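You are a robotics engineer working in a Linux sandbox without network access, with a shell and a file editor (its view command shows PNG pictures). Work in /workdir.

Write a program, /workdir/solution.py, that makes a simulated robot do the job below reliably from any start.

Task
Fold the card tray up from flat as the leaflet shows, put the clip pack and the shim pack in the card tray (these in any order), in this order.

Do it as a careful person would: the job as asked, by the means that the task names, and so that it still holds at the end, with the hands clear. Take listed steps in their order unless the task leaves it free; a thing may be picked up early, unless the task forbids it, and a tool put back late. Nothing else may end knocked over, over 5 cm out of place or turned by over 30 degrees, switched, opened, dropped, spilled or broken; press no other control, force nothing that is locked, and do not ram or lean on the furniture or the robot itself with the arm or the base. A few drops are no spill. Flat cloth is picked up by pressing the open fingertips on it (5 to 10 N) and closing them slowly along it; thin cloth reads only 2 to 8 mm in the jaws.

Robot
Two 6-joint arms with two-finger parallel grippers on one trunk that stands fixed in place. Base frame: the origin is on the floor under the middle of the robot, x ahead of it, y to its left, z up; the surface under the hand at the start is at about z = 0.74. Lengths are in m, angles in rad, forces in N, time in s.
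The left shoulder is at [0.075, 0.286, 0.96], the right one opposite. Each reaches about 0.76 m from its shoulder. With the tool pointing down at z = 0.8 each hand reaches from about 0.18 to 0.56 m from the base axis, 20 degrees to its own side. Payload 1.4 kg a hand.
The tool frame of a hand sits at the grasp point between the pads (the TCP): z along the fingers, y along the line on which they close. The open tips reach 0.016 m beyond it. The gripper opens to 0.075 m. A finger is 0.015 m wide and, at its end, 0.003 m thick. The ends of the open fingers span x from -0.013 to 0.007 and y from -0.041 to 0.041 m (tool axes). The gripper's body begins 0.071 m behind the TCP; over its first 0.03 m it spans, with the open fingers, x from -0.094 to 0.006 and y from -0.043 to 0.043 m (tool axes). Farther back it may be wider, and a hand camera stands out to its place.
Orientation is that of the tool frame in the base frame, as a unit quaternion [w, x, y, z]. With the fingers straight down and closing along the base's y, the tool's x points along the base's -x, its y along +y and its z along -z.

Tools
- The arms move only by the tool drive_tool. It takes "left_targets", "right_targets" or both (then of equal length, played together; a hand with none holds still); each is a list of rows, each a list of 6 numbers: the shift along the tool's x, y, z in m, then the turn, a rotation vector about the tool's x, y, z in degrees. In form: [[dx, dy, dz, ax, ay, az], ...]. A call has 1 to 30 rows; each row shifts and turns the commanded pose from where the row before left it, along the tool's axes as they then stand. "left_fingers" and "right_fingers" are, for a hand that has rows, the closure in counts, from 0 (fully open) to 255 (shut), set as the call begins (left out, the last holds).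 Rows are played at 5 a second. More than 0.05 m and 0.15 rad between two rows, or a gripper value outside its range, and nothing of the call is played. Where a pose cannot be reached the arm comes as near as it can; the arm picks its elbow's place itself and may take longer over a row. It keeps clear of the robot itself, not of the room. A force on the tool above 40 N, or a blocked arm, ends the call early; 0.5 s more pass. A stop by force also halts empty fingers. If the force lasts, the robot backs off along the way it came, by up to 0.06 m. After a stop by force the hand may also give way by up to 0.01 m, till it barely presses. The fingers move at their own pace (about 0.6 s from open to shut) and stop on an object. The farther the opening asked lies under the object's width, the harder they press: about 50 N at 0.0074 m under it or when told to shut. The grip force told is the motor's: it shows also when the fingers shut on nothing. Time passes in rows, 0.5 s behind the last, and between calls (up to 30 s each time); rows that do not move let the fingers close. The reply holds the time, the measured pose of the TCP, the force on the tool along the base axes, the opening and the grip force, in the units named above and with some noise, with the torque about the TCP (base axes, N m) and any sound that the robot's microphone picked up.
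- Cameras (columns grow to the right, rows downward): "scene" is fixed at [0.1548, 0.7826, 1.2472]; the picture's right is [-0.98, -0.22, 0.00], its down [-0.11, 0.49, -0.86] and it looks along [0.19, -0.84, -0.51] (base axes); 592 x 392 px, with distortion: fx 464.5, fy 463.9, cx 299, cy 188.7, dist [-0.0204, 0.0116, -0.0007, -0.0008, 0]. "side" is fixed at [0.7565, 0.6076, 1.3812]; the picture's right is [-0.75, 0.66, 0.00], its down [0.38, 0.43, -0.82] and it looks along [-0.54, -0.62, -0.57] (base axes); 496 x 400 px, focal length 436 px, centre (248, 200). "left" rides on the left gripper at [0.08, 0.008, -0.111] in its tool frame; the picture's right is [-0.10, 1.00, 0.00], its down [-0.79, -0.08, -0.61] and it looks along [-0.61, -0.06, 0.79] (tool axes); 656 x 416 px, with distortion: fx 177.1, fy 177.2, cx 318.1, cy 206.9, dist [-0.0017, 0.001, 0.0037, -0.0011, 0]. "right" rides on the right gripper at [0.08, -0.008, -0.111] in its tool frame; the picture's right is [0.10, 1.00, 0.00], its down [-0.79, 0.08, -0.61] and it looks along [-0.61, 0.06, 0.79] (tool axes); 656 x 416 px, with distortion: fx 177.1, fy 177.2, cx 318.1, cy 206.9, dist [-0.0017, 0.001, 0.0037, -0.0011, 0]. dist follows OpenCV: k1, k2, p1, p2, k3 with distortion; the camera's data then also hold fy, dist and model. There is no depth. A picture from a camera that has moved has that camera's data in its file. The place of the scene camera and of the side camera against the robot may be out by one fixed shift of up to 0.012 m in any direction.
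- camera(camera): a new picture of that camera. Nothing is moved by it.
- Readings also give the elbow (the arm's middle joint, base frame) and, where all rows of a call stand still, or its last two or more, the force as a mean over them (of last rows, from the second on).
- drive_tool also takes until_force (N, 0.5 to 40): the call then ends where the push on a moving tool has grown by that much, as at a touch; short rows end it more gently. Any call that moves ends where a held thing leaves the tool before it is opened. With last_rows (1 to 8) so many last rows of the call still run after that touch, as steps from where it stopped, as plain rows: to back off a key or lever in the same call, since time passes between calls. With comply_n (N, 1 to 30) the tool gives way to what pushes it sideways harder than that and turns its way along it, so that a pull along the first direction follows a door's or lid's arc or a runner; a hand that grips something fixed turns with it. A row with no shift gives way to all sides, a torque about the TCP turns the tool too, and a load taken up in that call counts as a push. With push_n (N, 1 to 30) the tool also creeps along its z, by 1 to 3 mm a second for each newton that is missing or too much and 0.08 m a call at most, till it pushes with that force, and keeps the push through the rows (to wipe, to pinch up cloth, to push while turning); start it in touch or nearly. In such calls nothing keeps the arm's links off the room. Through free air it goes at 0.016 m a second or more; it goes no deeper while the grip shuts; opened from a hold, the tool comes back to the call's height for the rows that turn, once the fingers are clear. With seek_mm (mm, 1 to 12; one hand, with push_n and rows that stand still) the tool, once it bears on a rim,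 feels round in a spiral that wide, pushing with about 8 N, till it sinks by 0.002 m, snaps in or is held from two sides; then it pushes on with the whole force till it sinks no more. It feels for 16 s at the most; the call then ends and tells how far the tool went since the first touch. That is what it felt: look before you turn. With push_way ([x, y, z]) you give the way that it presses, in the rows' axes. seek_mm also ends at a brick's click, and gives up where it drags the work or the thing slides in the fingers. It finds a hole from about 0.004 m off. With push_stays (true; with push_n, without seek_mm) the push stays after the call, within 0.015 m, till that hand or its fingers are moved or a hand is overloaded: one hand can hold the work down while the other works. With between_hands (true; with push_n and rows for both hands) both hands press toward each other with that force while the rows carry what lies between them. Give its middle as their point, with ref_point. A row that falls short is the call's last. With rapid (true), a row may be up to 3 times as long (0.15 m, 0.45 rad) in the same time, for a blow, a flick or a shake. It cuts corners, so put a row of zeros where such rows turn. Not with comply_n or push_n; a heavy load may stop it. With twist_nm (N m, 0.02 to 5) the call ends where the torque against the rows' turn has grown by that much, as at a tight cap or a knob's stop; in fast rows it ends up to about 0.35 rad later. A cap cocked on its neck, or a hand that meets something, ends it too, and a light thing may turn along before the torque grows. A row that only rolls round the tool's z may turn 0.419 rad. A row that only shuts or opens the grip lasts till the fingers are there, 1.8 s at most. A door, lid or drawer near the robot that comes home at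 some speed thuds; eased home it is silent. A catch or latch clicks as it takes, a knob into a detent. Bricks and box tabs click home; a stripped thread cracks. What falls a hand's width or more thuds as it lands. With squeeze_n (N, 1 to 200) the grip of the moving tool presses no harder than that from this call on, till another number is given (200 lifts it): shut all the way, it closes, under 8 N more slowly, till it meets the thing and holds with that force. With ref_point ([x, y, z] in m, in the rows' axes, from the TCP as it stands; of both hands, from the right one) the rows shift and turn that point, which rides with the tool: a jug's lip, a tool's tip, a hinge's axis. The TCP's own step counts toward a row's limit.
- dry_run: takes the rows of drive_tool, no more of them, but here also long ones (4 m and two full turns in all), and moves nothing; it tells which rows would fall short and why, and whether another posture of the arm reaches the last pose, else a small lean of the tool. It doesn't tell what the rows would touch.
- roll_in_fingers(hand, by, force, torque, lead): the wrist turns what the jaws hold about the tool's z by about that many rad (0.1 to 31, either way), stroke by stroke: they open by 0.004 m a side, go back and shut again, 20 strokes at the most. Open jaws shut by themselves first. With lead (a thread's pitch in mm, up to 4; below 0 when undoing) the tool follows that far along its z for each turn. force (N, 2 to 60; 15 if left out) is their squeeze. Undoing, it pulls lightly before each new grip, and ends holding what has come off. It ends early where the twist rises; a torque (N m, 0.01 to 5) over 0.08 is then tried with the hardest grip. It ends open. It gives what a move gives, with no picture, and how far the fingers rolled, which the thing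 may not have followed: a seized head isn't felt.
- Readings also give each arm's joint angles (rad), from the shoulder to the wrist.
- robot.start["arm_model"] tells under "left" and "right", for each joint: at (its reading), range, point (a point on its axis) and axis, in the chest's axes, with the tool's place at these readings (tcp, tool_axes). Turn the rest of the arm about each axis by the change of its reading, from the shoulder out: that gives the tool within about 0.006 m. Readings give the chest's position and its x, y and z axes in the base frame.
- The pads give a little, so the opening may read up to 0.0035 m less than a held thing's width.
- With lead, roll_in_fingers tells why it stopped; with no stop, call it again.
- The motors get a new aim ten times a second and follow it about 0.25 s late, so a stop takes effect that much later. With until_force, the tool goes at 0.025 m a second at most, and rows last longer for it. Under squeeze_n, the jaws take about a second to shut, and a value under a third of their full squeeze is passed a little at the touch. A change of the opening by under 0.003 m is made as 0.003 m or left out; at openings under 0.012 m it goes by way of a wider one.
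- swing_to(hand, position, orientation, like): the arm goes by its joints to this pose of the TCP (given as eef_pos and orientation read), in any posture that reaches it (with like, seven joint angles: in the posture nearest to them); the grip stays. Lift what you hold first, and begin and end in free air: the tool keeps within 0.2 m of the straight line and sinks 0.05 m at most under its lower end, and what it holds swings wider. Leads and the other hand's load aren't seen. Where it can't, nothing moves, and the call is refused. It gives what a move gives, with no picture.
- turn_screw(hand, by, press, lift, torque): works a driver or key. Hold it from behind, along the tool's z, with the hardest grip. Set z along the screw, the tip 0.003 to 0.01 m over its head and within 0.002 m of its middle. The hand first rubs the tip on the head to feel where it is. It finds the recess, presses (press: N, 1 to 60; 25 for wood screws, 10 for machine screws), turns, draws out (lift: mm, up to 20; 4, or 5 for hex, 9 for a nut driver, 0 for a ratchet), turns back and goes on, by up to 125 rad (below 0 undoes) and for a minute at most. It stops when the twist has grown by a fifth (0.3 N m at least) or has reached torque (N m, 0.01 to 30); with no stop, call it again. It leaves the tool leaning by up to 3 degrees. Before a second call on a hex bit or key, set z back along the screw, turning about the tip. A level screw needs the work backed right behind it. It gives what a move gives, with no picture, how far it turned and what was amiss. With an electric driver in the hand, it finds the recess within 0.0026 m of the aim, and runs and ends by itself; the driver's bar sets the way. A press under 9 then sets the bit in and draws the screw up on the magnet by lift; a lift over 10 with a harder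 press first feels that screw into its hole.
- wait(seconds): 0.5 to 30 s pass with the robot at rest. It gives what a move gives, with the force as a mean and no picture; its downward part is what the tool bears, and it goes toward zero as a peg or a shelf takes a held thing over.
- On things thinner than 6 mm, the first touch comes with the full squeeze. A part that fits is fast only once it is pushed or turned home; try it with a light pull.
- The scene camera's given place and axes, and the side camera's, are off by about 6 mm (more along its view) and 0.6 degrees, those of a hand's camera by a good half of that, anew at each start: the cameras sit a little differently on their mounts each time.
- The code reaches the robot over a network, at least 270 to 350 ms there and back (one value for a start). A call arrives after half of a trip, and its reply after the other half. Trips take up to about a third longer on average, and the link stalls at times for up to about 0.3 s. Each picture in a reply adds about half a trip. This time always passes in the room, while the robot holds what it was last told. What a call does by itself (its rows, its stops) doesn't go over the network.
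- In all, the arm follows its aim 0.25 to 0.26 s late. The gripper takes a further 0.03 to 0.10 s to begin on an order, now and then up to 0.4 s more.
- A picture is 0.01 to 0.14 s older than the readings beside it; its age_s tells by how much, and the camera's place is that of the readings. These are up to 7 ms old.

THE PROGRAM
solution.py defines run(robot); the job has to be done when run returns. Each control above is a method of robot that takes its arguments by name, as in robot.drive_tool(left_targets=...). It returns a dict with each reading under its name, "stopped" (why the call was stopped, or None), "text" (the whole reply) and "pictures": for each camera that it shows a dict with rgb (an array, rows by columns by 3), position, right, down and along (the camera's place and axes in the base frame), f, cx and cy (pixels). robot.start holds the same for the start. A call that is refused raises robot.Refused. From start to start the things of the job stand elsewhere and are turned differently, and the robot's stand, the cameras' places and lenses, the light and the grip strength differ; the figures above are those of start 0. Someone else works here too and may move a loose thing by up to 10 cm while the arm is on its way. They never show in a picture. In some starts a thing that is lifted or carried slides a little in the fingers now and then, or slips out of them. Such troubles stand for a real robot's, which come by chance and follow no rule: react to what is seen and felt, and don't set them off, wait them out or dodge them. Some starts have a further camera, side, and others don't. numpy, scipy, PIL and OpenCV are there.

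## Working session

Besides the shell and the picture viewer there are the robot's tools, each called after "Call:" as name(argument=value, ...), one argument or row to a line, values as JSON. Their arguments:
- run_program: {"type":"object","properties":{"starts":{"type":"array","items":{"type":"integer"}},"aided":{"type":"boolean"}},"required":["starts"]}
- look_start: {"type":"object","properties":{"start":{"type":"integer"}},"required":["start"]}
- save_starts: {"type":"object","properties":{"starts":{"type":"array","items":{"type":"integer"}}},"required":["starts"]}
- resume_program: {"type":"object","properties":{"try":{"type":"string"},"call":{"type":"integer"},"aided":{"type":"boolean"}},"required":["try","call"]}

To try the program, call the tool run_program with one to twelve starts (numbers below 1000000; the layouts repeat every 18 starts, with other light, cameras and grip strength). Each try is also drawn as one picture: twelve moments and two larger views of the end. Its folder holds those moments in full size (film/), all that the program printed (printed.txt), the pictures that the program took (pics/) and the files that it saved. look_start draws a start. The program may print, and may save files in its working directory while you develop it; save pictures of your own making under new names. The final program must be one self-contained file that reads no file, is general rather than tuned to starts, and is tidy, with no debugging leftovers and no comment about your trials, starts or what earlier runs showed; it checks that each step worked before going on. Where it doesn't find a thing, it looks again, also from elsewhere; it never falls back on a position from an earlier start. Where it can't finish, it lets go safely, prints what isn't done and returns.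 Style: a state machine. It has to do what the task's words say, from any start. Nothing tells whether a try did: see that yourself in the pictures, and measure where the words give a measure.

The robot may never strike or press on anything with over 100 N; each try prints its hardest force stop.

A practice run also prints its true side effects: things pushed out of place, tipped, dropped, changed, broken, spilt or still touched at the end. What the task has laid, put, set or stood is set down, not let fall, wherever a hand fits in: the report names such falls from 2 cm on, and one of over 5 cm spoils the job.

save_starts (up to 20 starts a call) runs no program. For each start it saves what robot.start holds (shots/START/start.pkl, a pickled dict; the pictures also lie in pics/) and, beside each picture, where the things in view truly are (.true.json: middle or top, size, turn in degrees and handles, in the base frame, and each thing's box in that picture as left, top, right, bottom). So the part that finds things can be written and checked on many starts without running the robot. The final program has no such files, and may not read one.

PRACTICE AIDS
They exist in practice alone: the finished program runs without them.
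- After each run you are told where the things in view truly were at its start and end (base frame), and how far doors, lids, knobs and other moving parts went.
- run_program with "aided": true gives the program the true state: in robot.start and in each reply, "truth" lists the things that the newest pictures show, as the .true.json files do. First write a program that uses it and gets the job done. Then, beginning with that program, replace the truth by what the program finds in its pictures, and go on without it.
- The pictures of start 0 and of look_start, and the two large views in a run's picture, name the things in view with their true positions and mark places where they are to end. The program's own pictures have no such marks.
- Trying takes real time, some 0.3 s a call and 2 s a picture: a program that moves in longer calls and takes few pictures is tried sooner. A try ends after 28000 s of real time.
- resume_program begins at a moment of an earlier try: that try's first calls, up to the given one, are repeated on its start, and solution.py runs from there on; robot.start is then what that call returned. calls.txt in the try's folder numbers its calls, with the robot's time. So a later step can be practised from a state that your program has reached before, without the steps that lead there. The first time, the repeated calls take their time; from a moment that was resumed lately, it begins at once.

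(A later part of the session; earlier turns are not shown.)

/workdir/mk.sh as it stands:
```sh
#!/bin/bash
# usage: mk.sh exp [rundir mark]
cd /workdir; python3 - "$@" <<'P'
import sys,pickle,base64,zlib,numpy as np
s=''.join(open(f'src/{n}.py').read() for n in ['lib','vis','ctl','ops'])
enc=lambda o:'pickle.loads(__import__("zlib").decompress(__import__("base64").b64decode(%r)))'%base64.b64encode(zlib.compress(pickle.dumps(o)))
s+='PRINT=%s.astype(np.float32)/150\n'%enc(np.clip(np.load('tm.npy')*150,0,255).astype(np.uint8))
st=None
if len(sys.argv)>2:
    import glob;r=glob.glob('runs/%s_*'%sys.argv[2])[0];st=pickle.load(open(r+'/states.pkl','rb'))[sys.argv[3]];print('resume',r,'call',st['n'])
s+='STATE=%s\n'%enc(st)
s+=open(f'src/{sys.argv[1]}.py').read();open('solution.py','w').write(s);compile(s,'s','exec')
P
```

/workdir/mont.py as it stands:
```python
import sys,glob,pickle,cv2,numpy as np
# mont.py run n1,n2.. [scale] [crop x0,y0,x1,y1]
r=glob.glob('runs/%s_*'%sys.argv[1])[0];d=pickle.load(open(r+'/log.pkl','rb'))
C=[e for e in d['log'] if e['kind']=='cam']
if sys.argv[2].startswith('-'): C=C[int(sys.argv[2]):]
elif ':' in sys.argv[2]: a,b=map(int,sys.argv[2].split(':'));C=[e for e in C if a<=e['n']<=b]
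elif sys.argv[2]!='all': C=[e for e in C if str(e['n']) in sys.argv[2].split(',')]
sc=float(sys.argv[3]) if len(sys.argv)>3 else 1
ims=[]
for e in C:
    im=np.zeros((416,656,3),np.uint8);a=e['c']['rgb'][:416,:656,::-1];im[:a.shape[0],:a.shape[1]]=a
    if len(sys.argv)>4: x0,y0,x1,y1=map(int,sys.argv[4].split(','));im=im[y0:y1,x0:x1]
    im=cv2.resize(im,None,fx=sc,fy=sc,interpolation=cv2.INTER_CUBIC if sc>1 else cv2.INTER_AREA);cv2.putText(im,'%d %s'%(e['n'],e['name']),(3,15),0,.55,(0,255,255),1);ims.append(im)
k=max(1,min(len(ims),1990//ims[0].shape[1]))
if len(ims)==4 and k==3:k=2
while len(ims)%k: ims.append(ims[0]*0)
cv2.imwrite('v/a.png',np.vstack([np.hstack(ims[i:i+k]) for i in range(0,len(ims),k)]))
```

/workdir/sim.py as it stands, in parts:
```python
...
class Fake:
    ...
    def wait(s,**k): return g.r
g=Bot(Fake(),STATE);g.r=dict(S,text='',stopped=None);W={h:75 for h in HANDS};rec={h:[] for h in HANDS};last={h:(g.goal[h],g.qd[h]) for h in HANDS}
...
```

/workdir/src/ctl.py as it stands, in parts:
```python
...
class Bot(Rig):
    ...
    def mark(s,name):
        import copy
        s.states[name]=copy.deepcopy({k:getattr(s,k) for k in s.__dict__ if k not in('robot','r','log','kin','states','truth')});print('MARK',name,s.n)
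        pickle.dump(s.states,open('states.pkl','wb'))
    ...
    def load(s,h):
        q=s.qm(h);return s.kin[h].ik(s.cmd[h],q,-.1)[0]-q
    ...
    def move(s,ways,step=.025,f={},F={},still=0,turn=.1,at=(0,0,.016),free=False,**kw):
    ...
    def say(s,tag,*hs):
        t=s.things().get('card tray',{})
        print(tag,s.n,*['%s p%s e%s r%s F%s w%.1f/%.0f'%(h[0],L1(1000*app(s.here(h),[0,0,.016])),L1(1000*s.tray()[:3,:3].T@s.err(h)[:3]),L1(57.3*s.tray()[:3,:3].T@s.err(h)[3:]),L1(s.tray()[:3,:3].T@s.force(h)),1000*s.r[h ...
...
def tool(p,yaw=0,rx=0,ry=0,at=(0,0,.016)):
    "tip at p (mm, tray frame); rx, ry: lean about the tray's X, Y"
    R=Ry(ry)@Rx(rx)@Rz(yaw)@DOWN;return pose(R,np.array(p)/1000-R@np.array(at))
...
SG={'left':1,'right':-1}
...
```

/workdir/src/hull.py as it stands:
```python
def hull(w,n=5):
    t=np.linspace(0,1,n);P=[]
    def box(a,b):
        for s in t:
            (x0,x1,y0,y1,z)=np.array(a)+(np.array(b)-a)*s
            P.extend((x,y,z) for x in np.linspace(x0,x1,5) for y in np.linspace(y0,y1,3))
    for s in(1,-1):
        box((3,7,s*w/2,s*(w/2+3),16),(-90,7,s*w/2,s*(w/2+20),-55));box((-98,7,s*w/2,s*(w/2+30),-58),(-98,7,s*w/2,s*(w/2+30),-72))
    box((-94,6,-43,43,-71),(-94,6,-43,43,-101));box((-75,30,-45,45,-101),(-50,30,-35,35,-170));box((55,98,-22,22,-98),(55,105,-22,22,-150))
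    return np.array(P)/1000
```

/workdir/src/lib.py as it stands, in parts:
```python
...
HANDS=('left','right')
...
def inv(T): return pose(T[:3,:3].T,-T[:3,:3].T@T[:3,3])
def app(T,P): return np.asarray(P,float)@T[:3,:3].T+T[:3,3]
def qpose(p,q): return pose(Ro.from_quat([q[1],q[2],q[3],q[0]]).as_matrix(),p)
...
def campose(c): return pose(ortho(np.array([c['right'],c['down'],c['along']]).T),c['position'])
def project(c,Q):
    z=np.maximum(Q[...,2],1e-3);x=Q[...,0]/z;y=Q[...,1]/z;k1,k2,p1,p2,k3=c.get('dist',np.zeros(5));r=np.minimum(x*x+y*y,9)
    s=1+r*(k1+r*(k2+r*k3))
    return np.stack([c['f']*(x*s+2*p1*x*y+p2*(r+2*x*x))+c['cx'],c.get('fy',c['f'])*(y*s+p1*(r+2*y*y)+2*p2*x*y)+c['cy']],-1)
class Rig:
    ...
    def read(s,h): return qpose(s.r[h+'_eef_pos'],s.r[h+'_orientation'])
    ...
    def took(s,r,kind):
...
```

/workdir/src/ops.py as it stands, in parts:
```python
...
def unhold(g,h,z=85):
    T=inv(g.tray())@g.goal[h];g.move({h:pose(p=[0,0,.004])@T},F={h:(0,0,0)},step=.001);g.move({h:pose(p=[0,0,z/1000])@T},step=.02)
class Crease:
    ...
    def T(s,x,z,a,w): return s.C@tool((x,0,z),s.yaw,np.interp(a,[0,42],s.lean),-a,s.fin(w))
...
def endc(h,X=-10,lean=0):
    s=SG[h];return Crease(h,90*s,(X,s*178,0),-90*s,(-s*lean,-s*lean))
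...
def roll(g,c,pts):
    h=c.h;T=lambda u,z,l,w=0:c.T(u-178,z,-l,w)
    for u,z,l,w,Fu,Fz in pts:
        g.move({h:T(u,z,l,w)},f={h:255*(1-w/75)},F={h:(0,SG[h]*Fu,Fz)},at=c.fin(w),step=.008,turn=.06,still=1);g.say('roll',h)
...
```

Call:
resume_program(
  try="runs/045_start6",
  call=173,
  aided=true,
)

```text
start 6: the program ran to its end; ended at 436 s after 17 calls; force stops 0; side effects: ct tray left side is still touched; ct tray left inner is still touched; picture: runs/049_start6/film.png
truly, at the start (base frame, m): card tray middle [0.438, -0.08, 0.741], turned -90.0 degrees; clip pack middle [0.43, 0.351, 0.753], turned -19.0 degrees; card tray inside top [0.442, -0.08, 0.743], turned -90.0 degrees; shim pack middle [0.593, -0.368, 0.751], turned -32.0 degrees; card tray right front ear middle [0.34, -0.214, 0.741], turned to 0.0 degrees (shut 90.0, open 0.0); card tray front wall middle [0.34, -0.079, 0.741], turned to 0.0 degrees (shut 90.0, open 0.0); card tray right outer wall middle [0.437, -0.22, 0.741], turned to 0.0 degrees (shut 90.0, open 0.0); card tray right wall top middle [0.437, -0.255, 0.741], turned to 0.0 degrees (shut 90.0, open 0.0); card tray right inner wall middle [0.437, -0.289, 0.741], turned to 0.0 degrees (shut 90.0, open 0.0); card tray left front ear middle [0.342, 0.056, 0.741], turned to 0.0 degrees (shut 90.0, open 0.0); card tray right back ear middle [0.534, -0.215, 0.741], turned to 0.0 degrees (shut 90.0, open 0.0); card tray back wall middle [0.536, -0.08, 0.741], turned to 0.0 degrees (shut 90.0, open 0.0); card tray left outer wall middle [0.439, 0.06, 0.741], turned to 0.0 degrees (shut 90.0, open 0.0); card tray left wall top middle [0.439, 0.095, 0.741], turned to 0.0 degrees (shut 90.0, open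 0.0); card tray left inner wall middle [0.439, 0.129, 0.741], turned to 0.0 degrees (shut 90.0, open 0.0); card tray left back ear middle [0.535, 0.054, 0.741], turned to 0.0 degrees (shut 90.0, open 0.0)
truly, at the end (base frame, m): card tray middle [0.381, -0.045, 0.741], turned -81.0 degrees; clip pack middle [0.43, 0.351, 0.753], turned -19.0 degrees; card tray inside top [0.385, -0.044, 0.743], turned -81.0 degrees; shim pack middle [0.593, -0.368, 0.751], turned -32.0 degrees; card tray left inner wall middle [0.366, 0.055, 0.776], turned to 113.6 degrees (shut 90.0, open 0.0); card tray left outer wall middle [0.365, 0.062, 0.773], turned to 90.1 degrees (shut 90.0, open 0.0); card tray left front ear middle [0.33, 0.054, 0.771], turned to 89.7 degrees (shut 90.0, open 0.0); card tray left wall top middle [0.365, 0.059, 0.806], turned to 64.2 degrees (shut 90.0, open 0.0); card tray right front ear middle [0.362, -0.161, 0.771], turned to 76.1 degrees (shut 90.0, open 0.0); card tray left back ear middle [0.404, 0.065, 0.774], turned to 89.7 degrees (shut 90.0, open 0.0); card tray right back ear middle [0.443, -0.157, 0.774], turned to 58.0 degrees (shut 90.0, open 0.0); card tray right outer wall middle [0.403, -0.183, 0.742], turned to 0.0 degrees (shut 90.0, open 0.0); card tray right wall top middle [0.408, -0.217, 0.742], turned to 0.0 degrees (shut 90.0, open 0.0); card tray right inner wall middle [0.414, -0.251, 0.742], turned to -0.0 degrees (shut 90.0, open 0.0); card tray front wall middle [0.316, -0.055, 0.773], turned to 91.2 degrees (shut 90.0, open 0.0); card tray back wall middle [0.45, -0.034, 0.773], turned to 85.2 degrees (shut 90.0, open 0.0)
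truly, parts that move: card tray right front ear turns from 90 (shut) to 0 (open) degrees: 0 at the start, 0 to 77 on the way, 76.1 at the end; card tray front wall turns from 90 (shut) to 0 (open) degrees: 0 at the start, 0 to 92 on the way, 91.2 at the end; card tray right outer wall turns from 90 (shut) to 0 (open) degrees: 0 at the start, 0 to 0 on the way, 0 at the end; card tray right wall top turns from 90 (shut) to 0 (open) degrees: 0 at the start, 0 to 0 on the way, 0 at the end; card tray right inner wall turns from 90 (shut) to 0 (open) degrees: 0 at the start, 0 to 0 on the way, -0 at the end; card tray left front ear turns from 90 (shut) to 0 (open) degrees: 0 at the start, 0 to 89.7 on the way, 89.7 at the end; card tray right back ear turns from 90 (shut) to 0 (open) degrees: 0 at the start, 0 to 67 on the way, 58 at the end; card tray back wall turns from 90 (shut) to 0 (open) degrees: 0 at the start, 0 to 85.9 on the way, 85.2 at the end
roll 174 l p(-6.8 87.6 58.4) e(-0.8 -1.4 -1.5) r(0.2 0.0 -0.0) F(-0.6 -0.5 1.9) w56.3/2 | LI=32 LO=85 LT=49 LbE=88 LfE=88 RbE=67 RfE=77 b=76 f=80 (381, -47, 741, -82, 0)
free 176 l p(-7.5 88.0 58.0) e(-1.5 -1.1 -1.9) r(0.4 -0.0 -0.2) F(0.7 -0.9 0.5) w56.3/1 | LI=32 LO=84 LT=51 LbE=88 LfE=88 RbE=67 RfE=77 b=76 f=80 (381, -47, 741, -82, 0)
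above 179 r p(1.1 -122.6 77.9) e(1.0 0.2 2.9) r(0.9 -0.6 -0.0) F(-0.1 -0.1 2.5) w75.0/0 | LI=32 LO=83 LT=52 LbE=88 LfE=88 RbE=67 RfE=77 b=76 f=80 (381, -47, 741, -82, 0)
on 180 r p(-4.9 -125.9 56.7) e(-4.6 -2.9 -5.3) r(-0.1 1.0 0.1) F(-1.9 -1.2 5.1) w74.9/0 | LI=32 LO=83 LT=52 LbE=88 LfE=88 RbE=64 RfE=77 b=82 f=80 (381, -47, 741, -82, 0)
w60 181 r p(-1.3 -126.0 52.4) e(-1.3 -3.0 -4.6) r(-0.3 0.1 0.3) F(0.6 -1.2 12.3) w59.4/0 | LI=32 LO=82 LT=52 LbE=88 LfE=88 RbE=61 RfE=75 b=83 f=84 (381, -47, 741, -82, 0)
w46 182 r p(0.4 -126.8 47.8) e(0.3 -3.7 -5.2) r(-0.6 -0.2 0.4) F(1.2 -1.3 11.9) w45.9/0 | LI=32 LO=82 LT=53 LbE=89 LfE=89 RbE=58 RfE=74 b=86 f=91 (381, -47, 741, -82, 0)
w34 183 r p(-1.2 -125.2 45.5) e(-1.2 -2.1 -3.5) r(-0.3 0.2 0.6) F(-1.2 -1.1 13.8) w33.9/0 | LI=32 LO=82 LT=53 LbE=89 LfE=89 RbE=58 RfE=75 b=86 f=92 (381, -47, 741, -82, 0)
MARK pulled 183
roll 185 l p(-6.8 94.7 45.4) e(-0.7 4.7 -5.9) r(1.3 0.4 0.4) F(-2.8 1.9 4.6) w50.6/2 | LI=32 LO=80 LT=72 LbE=88 LfE=89 RbE=58 RfE=75 b=85 f=92 (381, -47, 741, -82, 0)
roll 186 l p(-7.3 96.5 42.0) e(-1.1 6.6 1.9) r(0.8 0.9 0.7) F(-3.1 3.1 7.5) w46.7/1 | LI=46 LO=80 LT=71 LbE=88 LfE=89 RbE=58 RfE=75 b=85 f=92 (381, -47, 741, -82, 0)
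roll 187 l p(-7.2 96.4 40.5) e(-0.9 2.8 9.6) r(-0.4 0.9 0.5) F(-2.4 2.9 10.0) w35.8/1 | LI=79 LO=83 LT=51 LbE=89 LfE=89 RbE=58 RfE=75 b=85 f=92 (381, -47, 741, -82, 0)
MARK r2 187
STOP 188 stopped in row 3 (left hand): the held thing left the tool; the commanded pose is now the measured one
roll 188 l p(-6.1 93.8 23.6) e(0.0 0.0 0.0) r(0.0 0.0 0.0) F(0.8 -0.4 0.6) w23.0/1 | LI=109 LO=89 LT=50 LbE=89 LfE=90 RbE=58 RfE=74 b=85 f=91 (381, -47, 741, -82, 0)
roll 189 l p(-7.2 103.6 19.5) e(-1.1 -0.7 1.5) r(-0.6 0.3 -0.0) F(-2.3 3.3 3.0) w10.6/1 | LI=114 LO=90 LT=64 LbE=90 LfE=90 RbE=58 RfE=76 b=85 f=91 (381, -45, 741, -81, 0)
wait 190 l p(-7.2 103.4 19.5) e(-1.1 -1.0 1.5) r(-0.5 0.3 -0.1) F(-2.9 2.9 2.7) w10.6/1 | LI=114 LO=90 LT=64 LbE=90 LfE=90 RbE=58 RfE=76 b=85 f=91 (381, -45, 741, -81, 0)
MARK r3 190
MARK end 190
```

```bash
cd /workdir && cat >> src/ops.py <<'E'
def pullears(g,h,u=119,lean=-12,P=15):
    s=SG[h];T=lambda z,u=u:tool((0,s*u,z),-s*90,-s*lean)
    g.move({h:T(95)},f={h:0},squeeze_n=200,still=1,free=True)
    for ws in((60,46),(66,58)):
        g.move({h:T(75)},f={h:0},still=1,free=True)
        g.move({h:T(60)},F={h:(0,0,-7)},step=.004,still=1);g.say('on',h)
        for w in ws:
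            g.move({h:T(44+w/6)},f={h:255*(1-w/75)},F={h:(0,0,-P)},step=.003,still=2);g.say('w%d'%w,h)
        if w<50: g.move({h:T(72)},F={h:(0,0,0)},step=.005);g.say('off',h)
E
cat > src/e19.py <<'E'
def job(g):
    h='left';o='right';c=endc(h)
    roll(g,c,[(64,78,35,56,-3,-3)])
    unhold(g,o,95);g.say('free',h)
    pullears(g,o);g.mark('pulled')
    roll(g,c,[(66,64,30,50,-3,-6),(66,48,20,46,-3,-6),(74,34,10,36,-3,-5)]);g.mark('r2')
    roll(g,c,[(87,22,3,23,-3,-3),(99,18,0,11,-3,-2)]);g.took(g.robot.wait(seconds=5),'wait');g.say('wait',h);g.mark('r3')
E
./mk.sh e19 045 r1 && python3 sim.py
```

```text
resume runs/045_start6 call 173
done 191
```

Call:
resume_program(
  try="runs/045_start6",
  call=173,
  aided=true,
)

```text
start 6: the program ran to its end; ended at 442 s after 19 calls; force stops 0; side effects: ct tray right front ear is still touched; ct tray left side is still touched; ct tray left inner is still touched; picture: runs/050_start6/film.png
truly, at the start (base frame, m): card tray middle [0.438, -0.08, 0.741], turned -90.0 degrees; clip pack middle [0.43, 0.351, 0.753], turned -19.0 degrees; card tray inside top [0.442, -0.08, 0.743], turned -90.0 degrees; shim pack middle [0.593, -0.368, 0.751], turned -32.0 degrees; card tray right front ear middle [0.34, -0.214, 0.741], turned to 0.0 degrees (shut 90.0, open 0.0); card tray front wall middle [0.34, -0.079, 0.741], turned to 0.0 degrees (shut 90.0, open 0.0); card tray right outer wall middle [0.437, -0.22, 0.741], turned to 0.0 degrees (shut 90.0, open 0.0); card tray right wall top middle [0.437, -0.255, 0.741], turned to 0.0 degrees (shut 90.0, open 0.0); card tray right inner wall middle [0.437, -0.289, 0.741], turned to 0.0 degrees (shut 90.0, open 0.0); card tray left front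 ear middle [0.342, 0.056, 0.741], turned to 0.0 degrees (shut 90.0, open 0.0); card tray right back ear middle [0.534, -0.215, 0.741], turned to 0.0 degrees (shut 90.0, open 0.0); card tray back wall middle [0.536, -0.08, 0.741], turned to 0.0 degrees (shut 90.0, open 0.0); card tray left outer wall middle [0.439, 0.06, 0.741], turned to 0.0 degrees (shut 90.0, open 0.0); card tray left wall top middle [0.439, 0.095, 0.741], turned to 0.0 degrees (shut 90.0, open 0.0); card tray left inner wall middle [0.439, 0.129, 0.741], turned to 0.0 degrees (shut 90.0, open 0.0); card tray left back ear middle [0.535, 0.054, 0.741], turned to 0.0 degrees (shut 90.0, open 0.0)
truly, at the end (base frame, m): card tray middle [0.381, -0.049, 0.741], turned -82.0 degrees; clip pack middle [0.43, 0.351, 0.753], turned -19.0 degrees; card tray inside top [0.385, -0.048, 0.743], turned -82.0 degrees; shim pack middle [0.593, -0.368, 0.751], turned -32.0 degrees; card tray left inner wall middle [0.367, 0.05, 0.777], turned to 120.7 degrees (shut 90.0, open 0.0); card tray left wall top middle [0.366, 0.055, 0.807], turned to 54.3 degrees (shut 90.0, open 0.0); card tray left outer wall middle [0.366, 0.058, 0.773], turned to 90.4 degrees (shut 90.0, open 0.0); card tray left front ear middle [0.331, 0.05, 0.771], turned to 90.0 degrees (shut 90.0, open 0.0); card tray left back ear middle [0.406, 0.061, 0.775], turned to 89.9 degrees (shut 90.0, open 0.0); card tray right front ear middle [0.36, -0.168, 0.771], turned to 70.8 degrees (shut 90.0, open 0.0); card tray right back ear middle [0.443, -0.162, 0.775], turned to 58.4 degrees (shut 90.0, open 0.0); card tray right outer wall middle [0.401, -0.187, 0.742], turned to 0.2 degrees (shut 90.0, open 0.0); card tray right wall top middle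 [0.406, -0.222, 0.742], turned to 0.0 degrees (shut 90.0, open 0.0); card tray front wall middle [0.316, -0.058, 0.773], turned to 91.4 degrees (shut 90.0, open 0.0); card tray right inner wall middle [0.411, -0.256, 0.742], turned to -0.0 degrees (shut 90.0, open 0.0); card tray back wall middle [0.451, -0.039, 0.773], turned to 82.8 degrees (shut 90.0, open 0.0)
truly, parts that move: card tray right front ear turns from 90 (shut) to 0 (open) degrees: 0 at the start, 0 to 77 on the way, 70.8 at the end; card tray front wall turns from 90 (shut) to 0 (open) degrees: 0 at the start, 0 to 92 on the way, 91.4 at the end; card tray right outer wall turns from 90 (shut) to 0 (open) degrees: 0 at the start, 0 to 0.2 on the way, 0.2 at the end; card tray right wall top turns from 90 (shut) to 0 (open) degrees: 0 at the start, 0 to 0 on the way, 0 at the end; card tray right inner wall turns from 90 (shut) to 0 (open) degrees: 0 at the start, 0 to 0 on the way, -0 at the end; card tray left front ear turns from 90 (shut) to 0 (open) degrees: 0 at the start, 0 to 90.7 on the way, 90 at the end; card tray right back ear turns from 90 (shut) to 0 (open) degrees: 0 at the start, 0 to 67 on the way, 58.4 at the end; card tray back wall turns from 90 (shut) to 0 (open) degrees: 0 at the start, 0 to 82.8 on the way, 82.8 at the end
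LI=29 LO=87 LT=47 LbE=89 LfE=89 RbE=67 RfE=77 b=76 f=80 (381, -47, 741, -82, 0)
free 176 l p(-5.2 84.5 62.1) e(0.9 -2.4 0.2) r(-0.2 0.2 0.3) F(-0.5 1.6 -0.1) w56.3/1 | LI=28 LO=88 LT=47 LbE=90 LfE=89 RbE=67 RfE=77 b=76 f=80 (381, -47, 741, -82, 0)
on 179 r p(5.4 -119.5 59.2) e(5.1 -0.5 -0.8) r(0.2 -1.1 0.7) F(1.0 -0.6 6.8) w74.9/0 | LI=26 LO=88 LT=47 LbE=91 LfE=89 RbE=66 RfE=77 b=76 f=85 (381, -47, 741, -82, 0)
w60 180 r p(4.4 -123.4 53.7) e(4.1 -4.1 -0.3) r(-1.0 -0.9 0.8) F(1.1 -1.4 14.8) w60.5/0 | LI=26 LO=88 LT=46 LbE=90 LfE=90 RbE=59 RfE=69 b=78 f=92 (381, -47, 741, -82, 0)
w46 181 r p(0.5 -122.2 51.4) e(0.5 -3.0 -0.3) r(-0.7 -0.1 1.0) F(0.9 -0.4 15.6) w46.2/0 | LI=26 LO=88 LT=46 LbE=90 LfE=90 RbE=58 RfE=70 b=79 f=92 (381, -47, 742, -82, 0)
off 182 r p(-1.6 -122.1 69.4) e(-1.7 -3.0 -2.6) r(-0.2 -0.2 0.9) F(-0.2 -0.7 -3.1) w46.4/0 | LI=26 LO=89 LT=46 LbE=90 LfE=90 RbE=58 RfE=71 b=79 f=87 (381, -47, 741, -82, 0)
on 184 r p(1.5 -117.0 56.3) e(1.4 1.8 -3.7) r(0.8 -0.1 0.8) F(-0.5 -0.9 6.4) w74.9/0 | LI=26 LO=89 LT=46 LbE=91 LfE=90 RbE=58 RfE=72 b=79 f=90 (381, -48, 741, -82, 0)
w66 185 r p(1.1 -116.2 53.5) e(1.0 2.5 -1.4) r(0.9 -0.1 1.1) F(1.9 -0.6 15.4) w65.8/0 | LI=26 LO=89 LT=45 LbE=91 LfE=90 RbE=58 RfE=73 b=79 f=92 (381, -48, 741, -82, 0)
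w58 186 r p(-2.1 -116.3 53.2) e(-2.0 2.4 -0.4) r(0.9 0.6 1.1) F(0.4 -0.6 16.6) w57.6/0 | LI=26 LO=89 LT=45 LbE=91 LfE=90 RbE=58 RfE=72 b=79 f=92 (381, -48, 741, -82, 0)
MARK pulled 186
roll 187 l p(-5.6 84.7 50.9) e(0.4 -2.9 -0.6) r(-0.4 -0.0 0.1) F(-3.1 2.0 3.6) w50.4/0 | LI=29 LO=90 LT=59 LbE=94 LfE=90 RbE=58 RfE=72 b=79 f=92 (381, -48, 741, -82, 0)
roll 188 l p(-4.7 84.5 43.1) e(1.3 -2.8 2.8) r(-1.2 -0.1 0.2) F(-4.0 5.5 5.9) w46.4/0 | LI=44 LO=90 LT=62 LbE=96 LfE=91 RbE=58 RfE=72 b=80 f=92 (382, -48, 741, -82, 0)
roll 189 l p(-2.4 85.7 35.5) e(3.5 -5.6 4.5) r(-1.6 -0.6 0.7) F(-3.7 5.6 5.9) w34.2/4 | LI=78 LO=90 LT=56 LbE=93 LfE=90 RbE=58 RfE=71 b=80 f=91 (382, -48, 741, -82, 0)
MARK r2 189
roll 190 l p(-2.2 89.7 31.6) e(3.7 -8.1 10.1) r(-2.6 -0.2 0.3) F(-3.4 6.8 6.1) w23.8/5 | LI=100 LO=90 LT=53 LbE=92 LfE=90 RbE=58 RfE=71 b=81 f=91 (382, -49, 741, -82, 0)
roll 191 l p(-2.1 94.5 30.6) e(3.8 -8.9 12.5) r(-4.0 -0.4 0.3) F(-1.7 6.0 6.5) w13.1/16 | LI=115 LO=90 LT=56 LbE=90 LfE=90 RbE=58 RfE=72 b=82 f=91 (382, -49, 741, -82, 0)
wait 192 l p(-2.6 95.3 27.8) e(3.2 -8.4 9.8) r(-3.0 -0.8 0.5) F(-2.0 4.9 5.9) w11.0/5 | LI=121 LO=90 LT=54 LbE=90 LfE=90 RbE=58 RfE=71 b=83 f=91 (381, -49, 741, -82, 0)
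MARK r3 192
MARK end 192
```

```bash
cd /workdir && ls runs/050_start6/film runs/049_start6/pics && python3 mont.py 049 all 1.5 100,60,560,400
```

```text
runs/049_start6/pics:
228_right.json
228_right.png
234_side.json
234_side.png

runs/050_start6/film:
00_401s.png
01_401s.png
02_401s.png
03_422s.png
04_422s.png
05_422s.png
06_422s.png
07_422s.png
08_422s.png
09_442s.png
10_442s.png
11_442s.png
```

View /workdir/v/a.png

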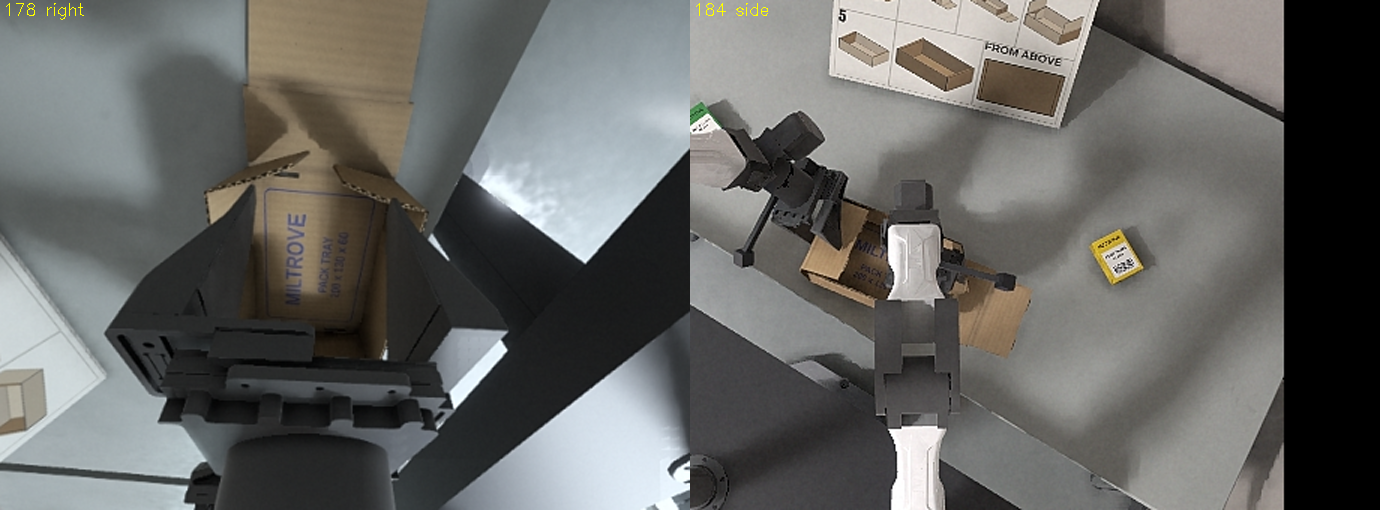

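View /workdir/runs/050_start6/film.png

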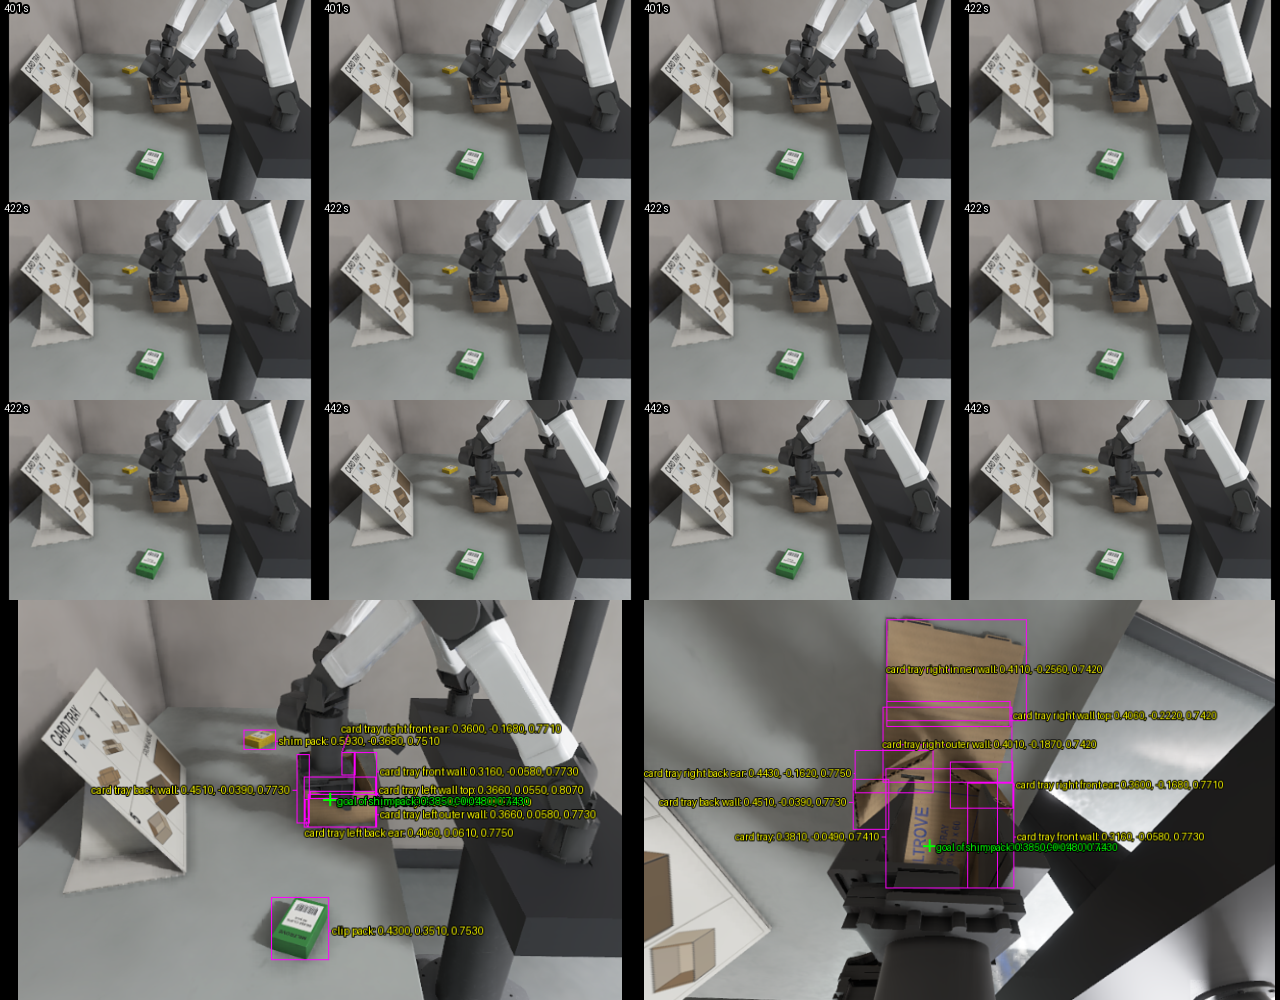

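```bash
cd /workdir && sed -i 's/pullears(g,o);/pullears(g,o,128,-24);/' src/e19.py && ./mk.sh e19 045 r1 && python3 sim.py
```

```text
resume runs/045_start6 call 173
190 BAD ['left'] jl 0.797 jc 0.841 body 0.093 table 0.056 hh 0.008
191 BAD ['left'] jl 0.755 jc 0.801 body 0.096 table 0.053 hh 0.004
done 191
```

Call:
resume_program(
  try="runs/045_start6",
  call=173,
  aided=true,
)

```text
start 6: the program ran to its end; ended at 436 s after 18 calls; force stops 0; side effects: ct tray left side is still touched; ct tray left inner is still touched; ct tray right front ear is still touched; picture: runs/051_start6/film.png
truly, at the start (base frame, m): card tray middle [0.438, -0.08, 0.741], turned -90.0 degrees; clip pack middle [0.43, 0.351, 0.753], turned -19.0 degrees; card tray inside top [0.442, -0.08, 0.743], turned -90.0 degrees; shim pack middle [0.593, -0.368, 0.751], turned -32.0 degrees; card tray right front ear middle [0.34, -0.214, 0.741], turned to 0.0 degrees (shut 90.0, open 0.0); card tray front wall middle [0.34, -0.079, 0.741], turned to 0.0 degrees (shut 90.0, open 0.0); card tray right outer wall middle [0.437, -0.22, 0.741], turned to 0.0 degrees (shut 90.0, open 0.0); card tray right wall top middle [0.437, -0.255, 0.741], turned to 0.0 degrees (shut 90.0, open 0.0); card tray right inner wall middle [0.437, -0.289, 0.741], turned to 0.0 degrees (shut 90.0, open 0.0); card tray left front ear middle [0.342, 0.056, 0.741], turned to 0.0 degrees (shut 90.0, open 0.0); card tray right back ear middle [0.534, -0.215, 0.741], turned to 0.0 degrees (shut 90.0, open 0.0); card tray back wall middle [0.536, -0.08, 0.741], turned to 0.0 degrees (shut 90.0, open 0.0); card tray left outer wall middle [0.439, 0.06, 0.741], turned to 0.0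 degrees (shut 90.0, open 0.0); card tray left wall top middle [0.439, 0.095, 0.741], turned to 0.0 degrees (shut 90.0, open 0.0); card tray left inner wall middle [0.439, 0.129, 0.741], turned to 0.0 degrees (shut 90.0, open 0.0); card tray left back ear middle [0.535, 0.054, 0.741], turned to 0.0 degrees (shut 90.0, open 0.0)
truly, at the end (base frame, m): card tray middle [0.382, -0.05, 0.741], turned -82.0 degrees; clip pack middle [0.43, 0.351, 0.753], turned -19.0 degrees; card tray inside top [0.386, -0.049, 0.743], turned -82.0 degrees; shim pack middle [0.593, -0.368, 0.751], turned -32.0 degrees; card tray left wall top middle [0.368, 0.055, 0.806], turned to 69.8 degrees (shut 90.0, open 0.0); card tray left inner wall middle [0.368, 0.049, 0.776], turned to 104.9 degrees (shut 90.0, open 0.0); card tray left outer wall middle [0.367, 0.058, 0.773], turned to 89.7 degrees (shut 90.0, open 0.0); card tray left front ear middle [0.332, 0.05, 0.771], turned to 89.6 degrees (shut 90.0, open 0.0); card tray right front ear middle [0.36, -0.163, 0.771], turned to 80.7 degrees (shut 90.0, open 0.0); card tray left back ear middle [0.407, 0.06, 0.775], turned to 89.6 degrees (shut 90.0, open 0.0); card tray right back ear middle [0.444, -0.166, 0.774], turned to 52.1 degrees (shut 90.0, open 0.0); card tray right outer wall middle [0.4, -0.188, 0.742], turned to 0.0 degrees (shut 90.0, open 0.0); card tray right wall top middle [0.405, -0.223, 0.742], turned to 0.0 degrees (shut 90.0, open 0.0); card tray right inner wall middle [0.41, -0.257, 0.742], turned to -0.0 degrees (shut 90.0, open 0.0); card tray front wall middle [0.317, -0.058, 0.773], turned to 91.4 degrees (shut 90.0, open 0.0); card tray back wall middle [0.451, -0.04, 0.773], turned to 84.4 degrees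 (shut 90.0, open 0.0)
truly, parts that move: card tray right front ear turns from 90 (shut) to 0 (open) degrees: 0 at the start, 0 to 80.7 on the way, 80.7 at the end; card tray front wall turns from 90 (shut) to 0 (open) degrees: 0 at the start, 0 to 92 on the way, 91.4 at the end; card tray right outer wall turns from 90 (shut) to 0 (open) degrees: 0 at the start, 0 to 0 on the way, 0 at the end; card tray right wall top turns from 90 (shut) to 0 (open) degrees: 0 at the start, 0 to 0 on the way, 0 at the end; card tray right inner wall turns from 90 (shut) to 0 (open) degrees: 0 at the start, 0 to 0 on the way, -0 at the end; card tray left front ear turns from 90 (shut) to 0 (open) degrees: 0 at the start, 0 to 90 on the way, 89.6 at the end; card tray right back ear turns from 90 (shut) to 0 (open) degrees: 0 at the start, 0 to 67 on the way, 52.1 at the end; card tray back wall turns from 90 (shut) to 0 (open) degrees: 0 at the start, 0 to 84.7 on the way, 84.4 at the end
roll 174 l p(-5.1 84.9 61.8) e(0.9 -1.9 -0.2) r(-0.3 0.2 0.3) F(-0.6 1.1 -0.1) w56.3/1 | LI=29 LO=87 LT=46 LbE=89 LfE=89 RbE=67 RfE=77 b=76 f=80 (381, -47, 741, -82, 0)
free 176 l p(-5.3 84.6 62.3) e(0.7 -2.3 0.3) r(-0.3 0.2 0.3) F(-0.7 1.0 -1.2) w56.3/1 | LI=28 LO=88 LT=46 LbE=90 LfE=89 RbE=67 RfE=77 b=76 f=80 (381, -47, 741, -82, 0)
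on 179 r p(-2.4 -130.6 57.5) e(-2.2 -2.6 -2.6) r(-0.1 0.7 0.1) F(-0.9 -1.6 6.9) w74.9/0 | LI=26 LO=88 LT=46 LbE=89 LfE=89 RbE=61 RfE=77 b=83 f=80 (381, -47, 741, -82, 0)
w60 180 r p(6.1 -127.1 48.7) e(5.8 0.8 -5.3) r(0.5 -0.7 1.2) F(1.3 -1.0 14.2) w60.6/0 | LI=26 LO=90 LT=45 LbE=90 LfE=90 RbE=47 RfE=77 b=84 f=92 (380, -47, 741, -82, 0)
w46 181 r p(1.2 -126.3 47.0) e(1.2 1.5 -4.6) r(0.8 0.5 1.2) F(1.2 -1.0 15.0) w46.6/0 | LI=25 LO=90 LT=45 LbE=90 LfE=90 RbE=52 RfE=77 b=84 f=92 (380, -47, 741, -82, 0)
off 182 r p(-0.5 -127.6 68.5) e(-0.6 0.2 -3.4) r(0.9 -0.2 1.3) F(1.3 1.4 -1.4) w46.6/0 | LI=25 LO=90 LT=45 LbE=90 LfE=90 RbE=52 RfE=77 b=84 f=88 (381, -47, 741, -82, 0)
on 184 r p(0.3 -124.8 53.1) e(0.3 2.9 -6.8) r(1.2 0.2 0.7) F(-1.2 -1.1 6.1) w74.6/0 | LI=25 LO=90 LT=44 LbE=90 LfE=90 RbE=50 RfE=77 b=85 f=88 (381, -47, 741, -82, 0)
w66 185 r p(2.1 -122.5 49.8) e(2.0 5.0 -5.1) r(1.7 -0.0 1.2) F(1.3 -0.1 14.3) w66.4/0 | LI=25 LO=90 LT=44 LbE=90 LfE=90 RbE=52 RfE=79 b=84 f=92 (381, -47, 742, -82, 0)
w58 186 r p(-0.3 -122.3 49.5) e(-0.3 5.3 -4.0) r(1.6 0.7 1.4) F(1.9 0.4 15.8) w58.2/0 | LI=25 LO=90 LT=44 LbE=90 LfE=90 RbE=52 RfE=79 b=84 f=92 (381, -47, 741, -82, 0)
MARK pulled 186
roll 187 l p(-5.9 85.0 50.3) e(0.1 -2.6 -1.2) r(-0.2 0.1 0.2) F(-2.3 2.3 4.0) w50.4/1 | LI=28 LO=89 LT=61 LbE=90 LfE=90 RbE=52 RfE=80 b=84 f=92 (381, -48, 741, -82, 0)
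roll 188 l p(-4.7 84.7 40.9) e(1.2 -2.7 0.7) r(-1.0 -0.0 0.4) F(-2.3 4.6 5.1) w46.4/1 | LI=43 LO=90 LT=67 LbE=90 LfE=90 RbE=52 RfE=79 b=84 f=92 (381, -48, 741, -82, 0)
roll 189 l p(-2.2 85.8 34.0) e(3.6 -5.5 3.1) r(-1.2 -0.6 0.7) F(-1.3 3.4 5.4) w34.7/2 | LI=65 LO=90 LT=69 LbE=90 LfE=90 RbE=52 RfE=80 b=84 f=91 (382, -48, 741, -82, 0)
MARK r2 189
roll 190 l p(-4.1 92.5 32.2) e(1.9 -4.4 10.7) r(-5.5 0.1 0.7) F(-3.8 6.2 6.0) w22.7/3 | LI=85 LO=90 LT=69 LbE=90 LfE=90 RbE=52 RfE=80 b=84 f=91 (382, -49, 741, -82, 0)
  ! 191 left hand out of reach, approached as far as the arm can: row 1 (row 1: the arm would meet the other arm; short by 0.003 m and 0.035 rad)
ABORT lost left
MARK end 191
```

```bash
cd /workdir && cat >> src/ops.py <<'E'
def gripwall(g,h,side,Y=55,lean=15,P=12,tilt=4,z=24):
    s=SG[h];T=lambda v,z,t=0:tool((side*v,s*Y,z),-s*90,-s*lean,side*t)
    g.move({h:T(72,90)},f={h:100},squeeze_n=200,still=1,free=True)
    g.move({h:T(70,z)},still=1,free=True)
    g.move({h:T(66,z,-tilt)},f={h:255},squeeze_n=60,still=2);g.say('grip',h)
    if P: g.move({h:T(66,z,-tilt)},F={h:(0,0,-P)},still=2);g.say('grip',h)
E
cat > src/e20.py <<'E'
def job(g):
    h='left';o='right';c=endc(h)
    unhold(g,o,45);g.say('free',h)
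    gripwall(g,o,1);g.mark('gripped')
    roll(g,c,[(87,22,3,23,-3,-3),(99,18,0,11,-2,-2)]);g.took(g.robot.wait(seconds=5),'wait');g.say('wait',h);g.mark('r3')
    roll(g,c,[(101,18,0,6,-1,-2)]);g.took(g.robot.wait(seconds=3),'wait');g.say('wait',h);g.mark('r4')
E
./mk.sh e20 051 r2 && python3 sim.py
```

```text
resume runs/051_start6 call 189
done 198
```

Call:
resume_program(
  try="runs/051_start6",
  call=189,
  aided=true,
)

```text
start 6: the program ran to its end; ended at 434 s after 1 calls; force stops 0; side effects: ct tray left side is still touched; ct tray left inner is still touched; ct tray right front ear is still touched; picture: runs/052_start6/film.png
truly, at the start (base frame, m): card tray middle [0.438, -0.08, 0.741], turned -90.0 degrees; clip pack middle [0.43, 0.351, 0.753], turned -19.0 degrees; card tray inside top [0.442, -0.08, 0.743], turned -90.0 degrees; shim pack middle [0.593, -0.368, 0.751], turned -32.0 degrees; card tray right front ear middle [0.34, -0.214, 0.741], turned to 0.0 degrees (shut 90.0, open 0.0); card tray front wall middle [0.34, -0.079, 0.741], turned to 0.0 degrees (shut 90.0, open 0.0); card tray right outer wall middle [0.437, -0.22, 0.741], turned to 0.0 degrees (shut 90.0, open 0.0); card tray right wall top middle [0.437, -0.255, 0.741], turned to 0.0 degrees (shut 90.0, open 0.0); card tray right inner wall middle [0.437, -0.289, 0.741], turned to 0.0 degrees (shut 90.0, open 0.0); card tray left front ear middle [0.342, 0.056, 0.741], turned to 0.0 degrees (shut 90.0, open 0.0); card tray right back ear middle [0.534, -0.215, 0.741], turned to 0.0 degrees (shut 90.0, open 0.0); card tray back wall middle [0.536, -0.08, 0.741], turned to 0.0 degrees (shut 90.0, open 0.0); card tray left outer wall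 middle [0.439, 0.06, 0.741], turned to 0.0 degrees (shut 90.0, open 0.0); card tray left wall top middle [0.439, 0.095, 0.741], turned to 0.0 degrees (shut 90.0, open 0.0); card tray left inner wall middle [0.439, 0.129, 0.741], turned to 0.0 degrees (shut 90.0, open 0.0); card tray left back ear middle [0.535, 0.054, 0.741], turned to 0.0 degrees (shut 90.0, open 0.0)
truly, at the end (base frame, m): card tray middle [0.382, -0.048, 0.741], turned -82.0 degrees; clip pack middle [0.43, 0.351, 0.753], turned -19.0 degrees; card tray inside top [0.386, -0.048, 0.743], turned -82.0 degrees; shim pack middle [0.593, -0.368, 0.751], turned -32.0 degrees; card tray left wall top middle [0.367, 0.056, 0.806], turned to 68.8 degrees (shut 90.0, open 0.0); card tray left inner wall middle [0.371, 0.031, 0.785], turned to 65.4 degrees (shut 90.0, open 0.0); card tray left outer wall middle [0.367, 0.059, 0.773], turned to 90.0 degrees (shut 90.0, open 0.0); card tray left front ear middle [0.332, 0.051, 0.771], turned to 89.6 degrees (shut 90.0, open 0.0); card tray right front ear middle [0.361, -0.162, 0.771], turned to 79.4 degrees (shut 90.0, open 0.0); card tray left back ear middle [0.407, 0.061, 0.775], turned to 89.6 degrees (shut 90.0, open 0.0); card tray right back ear middle [0.444, -0.164, 0.774], turned to 52.0 degrees (shut 90.0, open 0.0); card tray right outer wall middle [0.401, -0.187, 0.742], turned to 0.0 degrees (shut 90.0, open 0.0); card tray right wall top middle [0.406, -0.221, 0.742], turned to 0.0 degrees (shut 90.0, open 0.0); card tray front wall middle [0.317, -0.057, 0.773], turned to 91.4 degrees (shut 90.0, open 0.0); card tray right inner wall middle [0.41, -0.255, 0.742], turned to -0.0 degrees (shut 90.0, open 0.0); card tray back wall middle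 [0.451, -0.039, 0.773], turned to 84.4 degrees (shut 90.0, open 0.0)
truly, parts that move: card tray right front ear turns from 90 (shut) to 0 (open) degrees: 0 at the start, 0 to 79.8 on the way, 79.4 at the end; card tray front wall turns from 90 (shut) to 0 (open) degrees: 0 at the start, 0 to 92 on the way, 91.4 at the end; card tray right outer wall turns from 90 (shut) to 0 (open) degrees: 0 at the start, 0 to 0 on the way, 0 at the end; card tray right wall top turns from 90 (shut) to 0 (open) degrees: 0 at the start, 0 to 0 on the way, 0 at the end; card tray right inner wall turns from 90 (shut) to 0 (open) degrees: 0 at the start, 0 to 0 on the way, -0 at the end; card tray left front ear turns from 90 (shut) to 0 (open) degrees: 0 at the start, 0 to 90 on the way, 89.6 at the end; card tray right back ear turns from 90 (shut) to 0 (open) degrees: 0 at the start, 0 to 67 on the way, 52 at the end; card tray back wall turns from 90 (shut) to 0 (open) degrees: 0 at the start, 0 to 84.7 on the way, 84.4 at the end
  ! 190 right hand out of reach, approached as far as the arm can: row 2 (row 2: the arm would meet the other arm; short by 0.014 m and 0.035 rad)
ABORT lost right
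MARK end 190
```

```bash
cd /workdir && cat > /tmp/rod.py <<'E'
import pickle,numpy as np,cv2
exec(open('src/lib.py').read());exec(open('src/hull.py').read())
d=pickle.load(open('runs/049_start6/log.pkl','rb'))
e=[e for e in d['log'] if e['kind']=='cam' and e['name']=='side'][0]
ims=[]
for c,r in [(e['c'],e['r'])]+[(lambda S:(S['pictures'][n],S))(pickle.load(open('shots/0/start.pkl','rb'))) for n in('side','scene')]:
    im=cv2.resize(c['rgb'][:,:,::-1],None,fx=2,fy=2,interpolation=cv2.INTER_CUBIC);im=np.clip(im*1.5,0,255).astype(np.uint8)
    for h in HANDS:
        T=inv(campose(c))@qpose(r[h+'_eef_pos'],r[h+'_orientation'])
        for x in np.arange(-.2,.11,.05):
            for z in(0,-.05,-.1,-.15,-.2):
                p=project(c,app(T,[x,0,z]))*2+.5;cv2.circle(im,tuple(int(v) for v in p),2,(0,255,255) if abs(x)<1e-6 or z==-.1 else (0,0,255),-1)
    ims.append(im)
cv2.imwrite('v/a.png',np.vstack([np.hstack([ims[0][300:700,150:900],ims[1][:400,:750]]),np.pad(ims[2][:400,:1184],((0,0),(0,316),(0,0)))]))
E
python3 /tmp/rod.py
```

```text
(no output)
```

View /workdir/v/a.png

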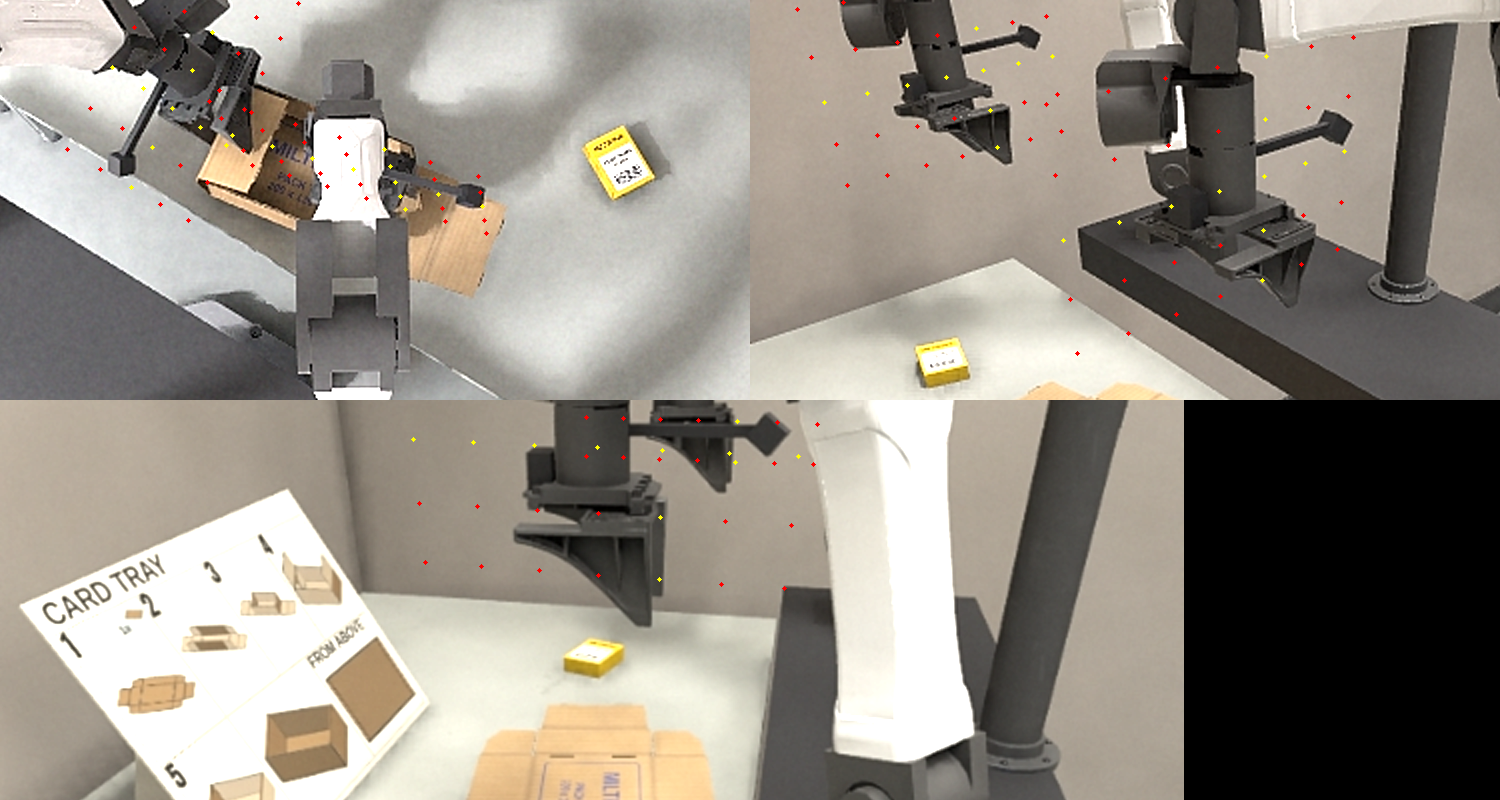

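```bash
cd /workdir && sed -i "s/unhold(g,o,45);/g.move({o:[tool((0,-128,62),90,-18),tool((0,-140,90),90,10)]},F={o:(0,0,0)},step=.01);/" src/e20.py && sed -i 's/m\[.hh.\]<.015/m["hh"]<.025/' sim.py && ./mk.sh e20 051 r2 && python3 sim.py
```

```text
resume runs/051_start6 call 189
192 BAD ['right'] jl 0.541 jc 0.540 body 0.240 table 0.056 hh 0.018
193 BAD ['right'] jl 0.799 jc 0.818 body 0.243 table 0.056 hh 0.019
194 BAD ['right'] jl 0.799 jc 0.798 body 0.227 table 0.056 hh 0.019
done 197
```

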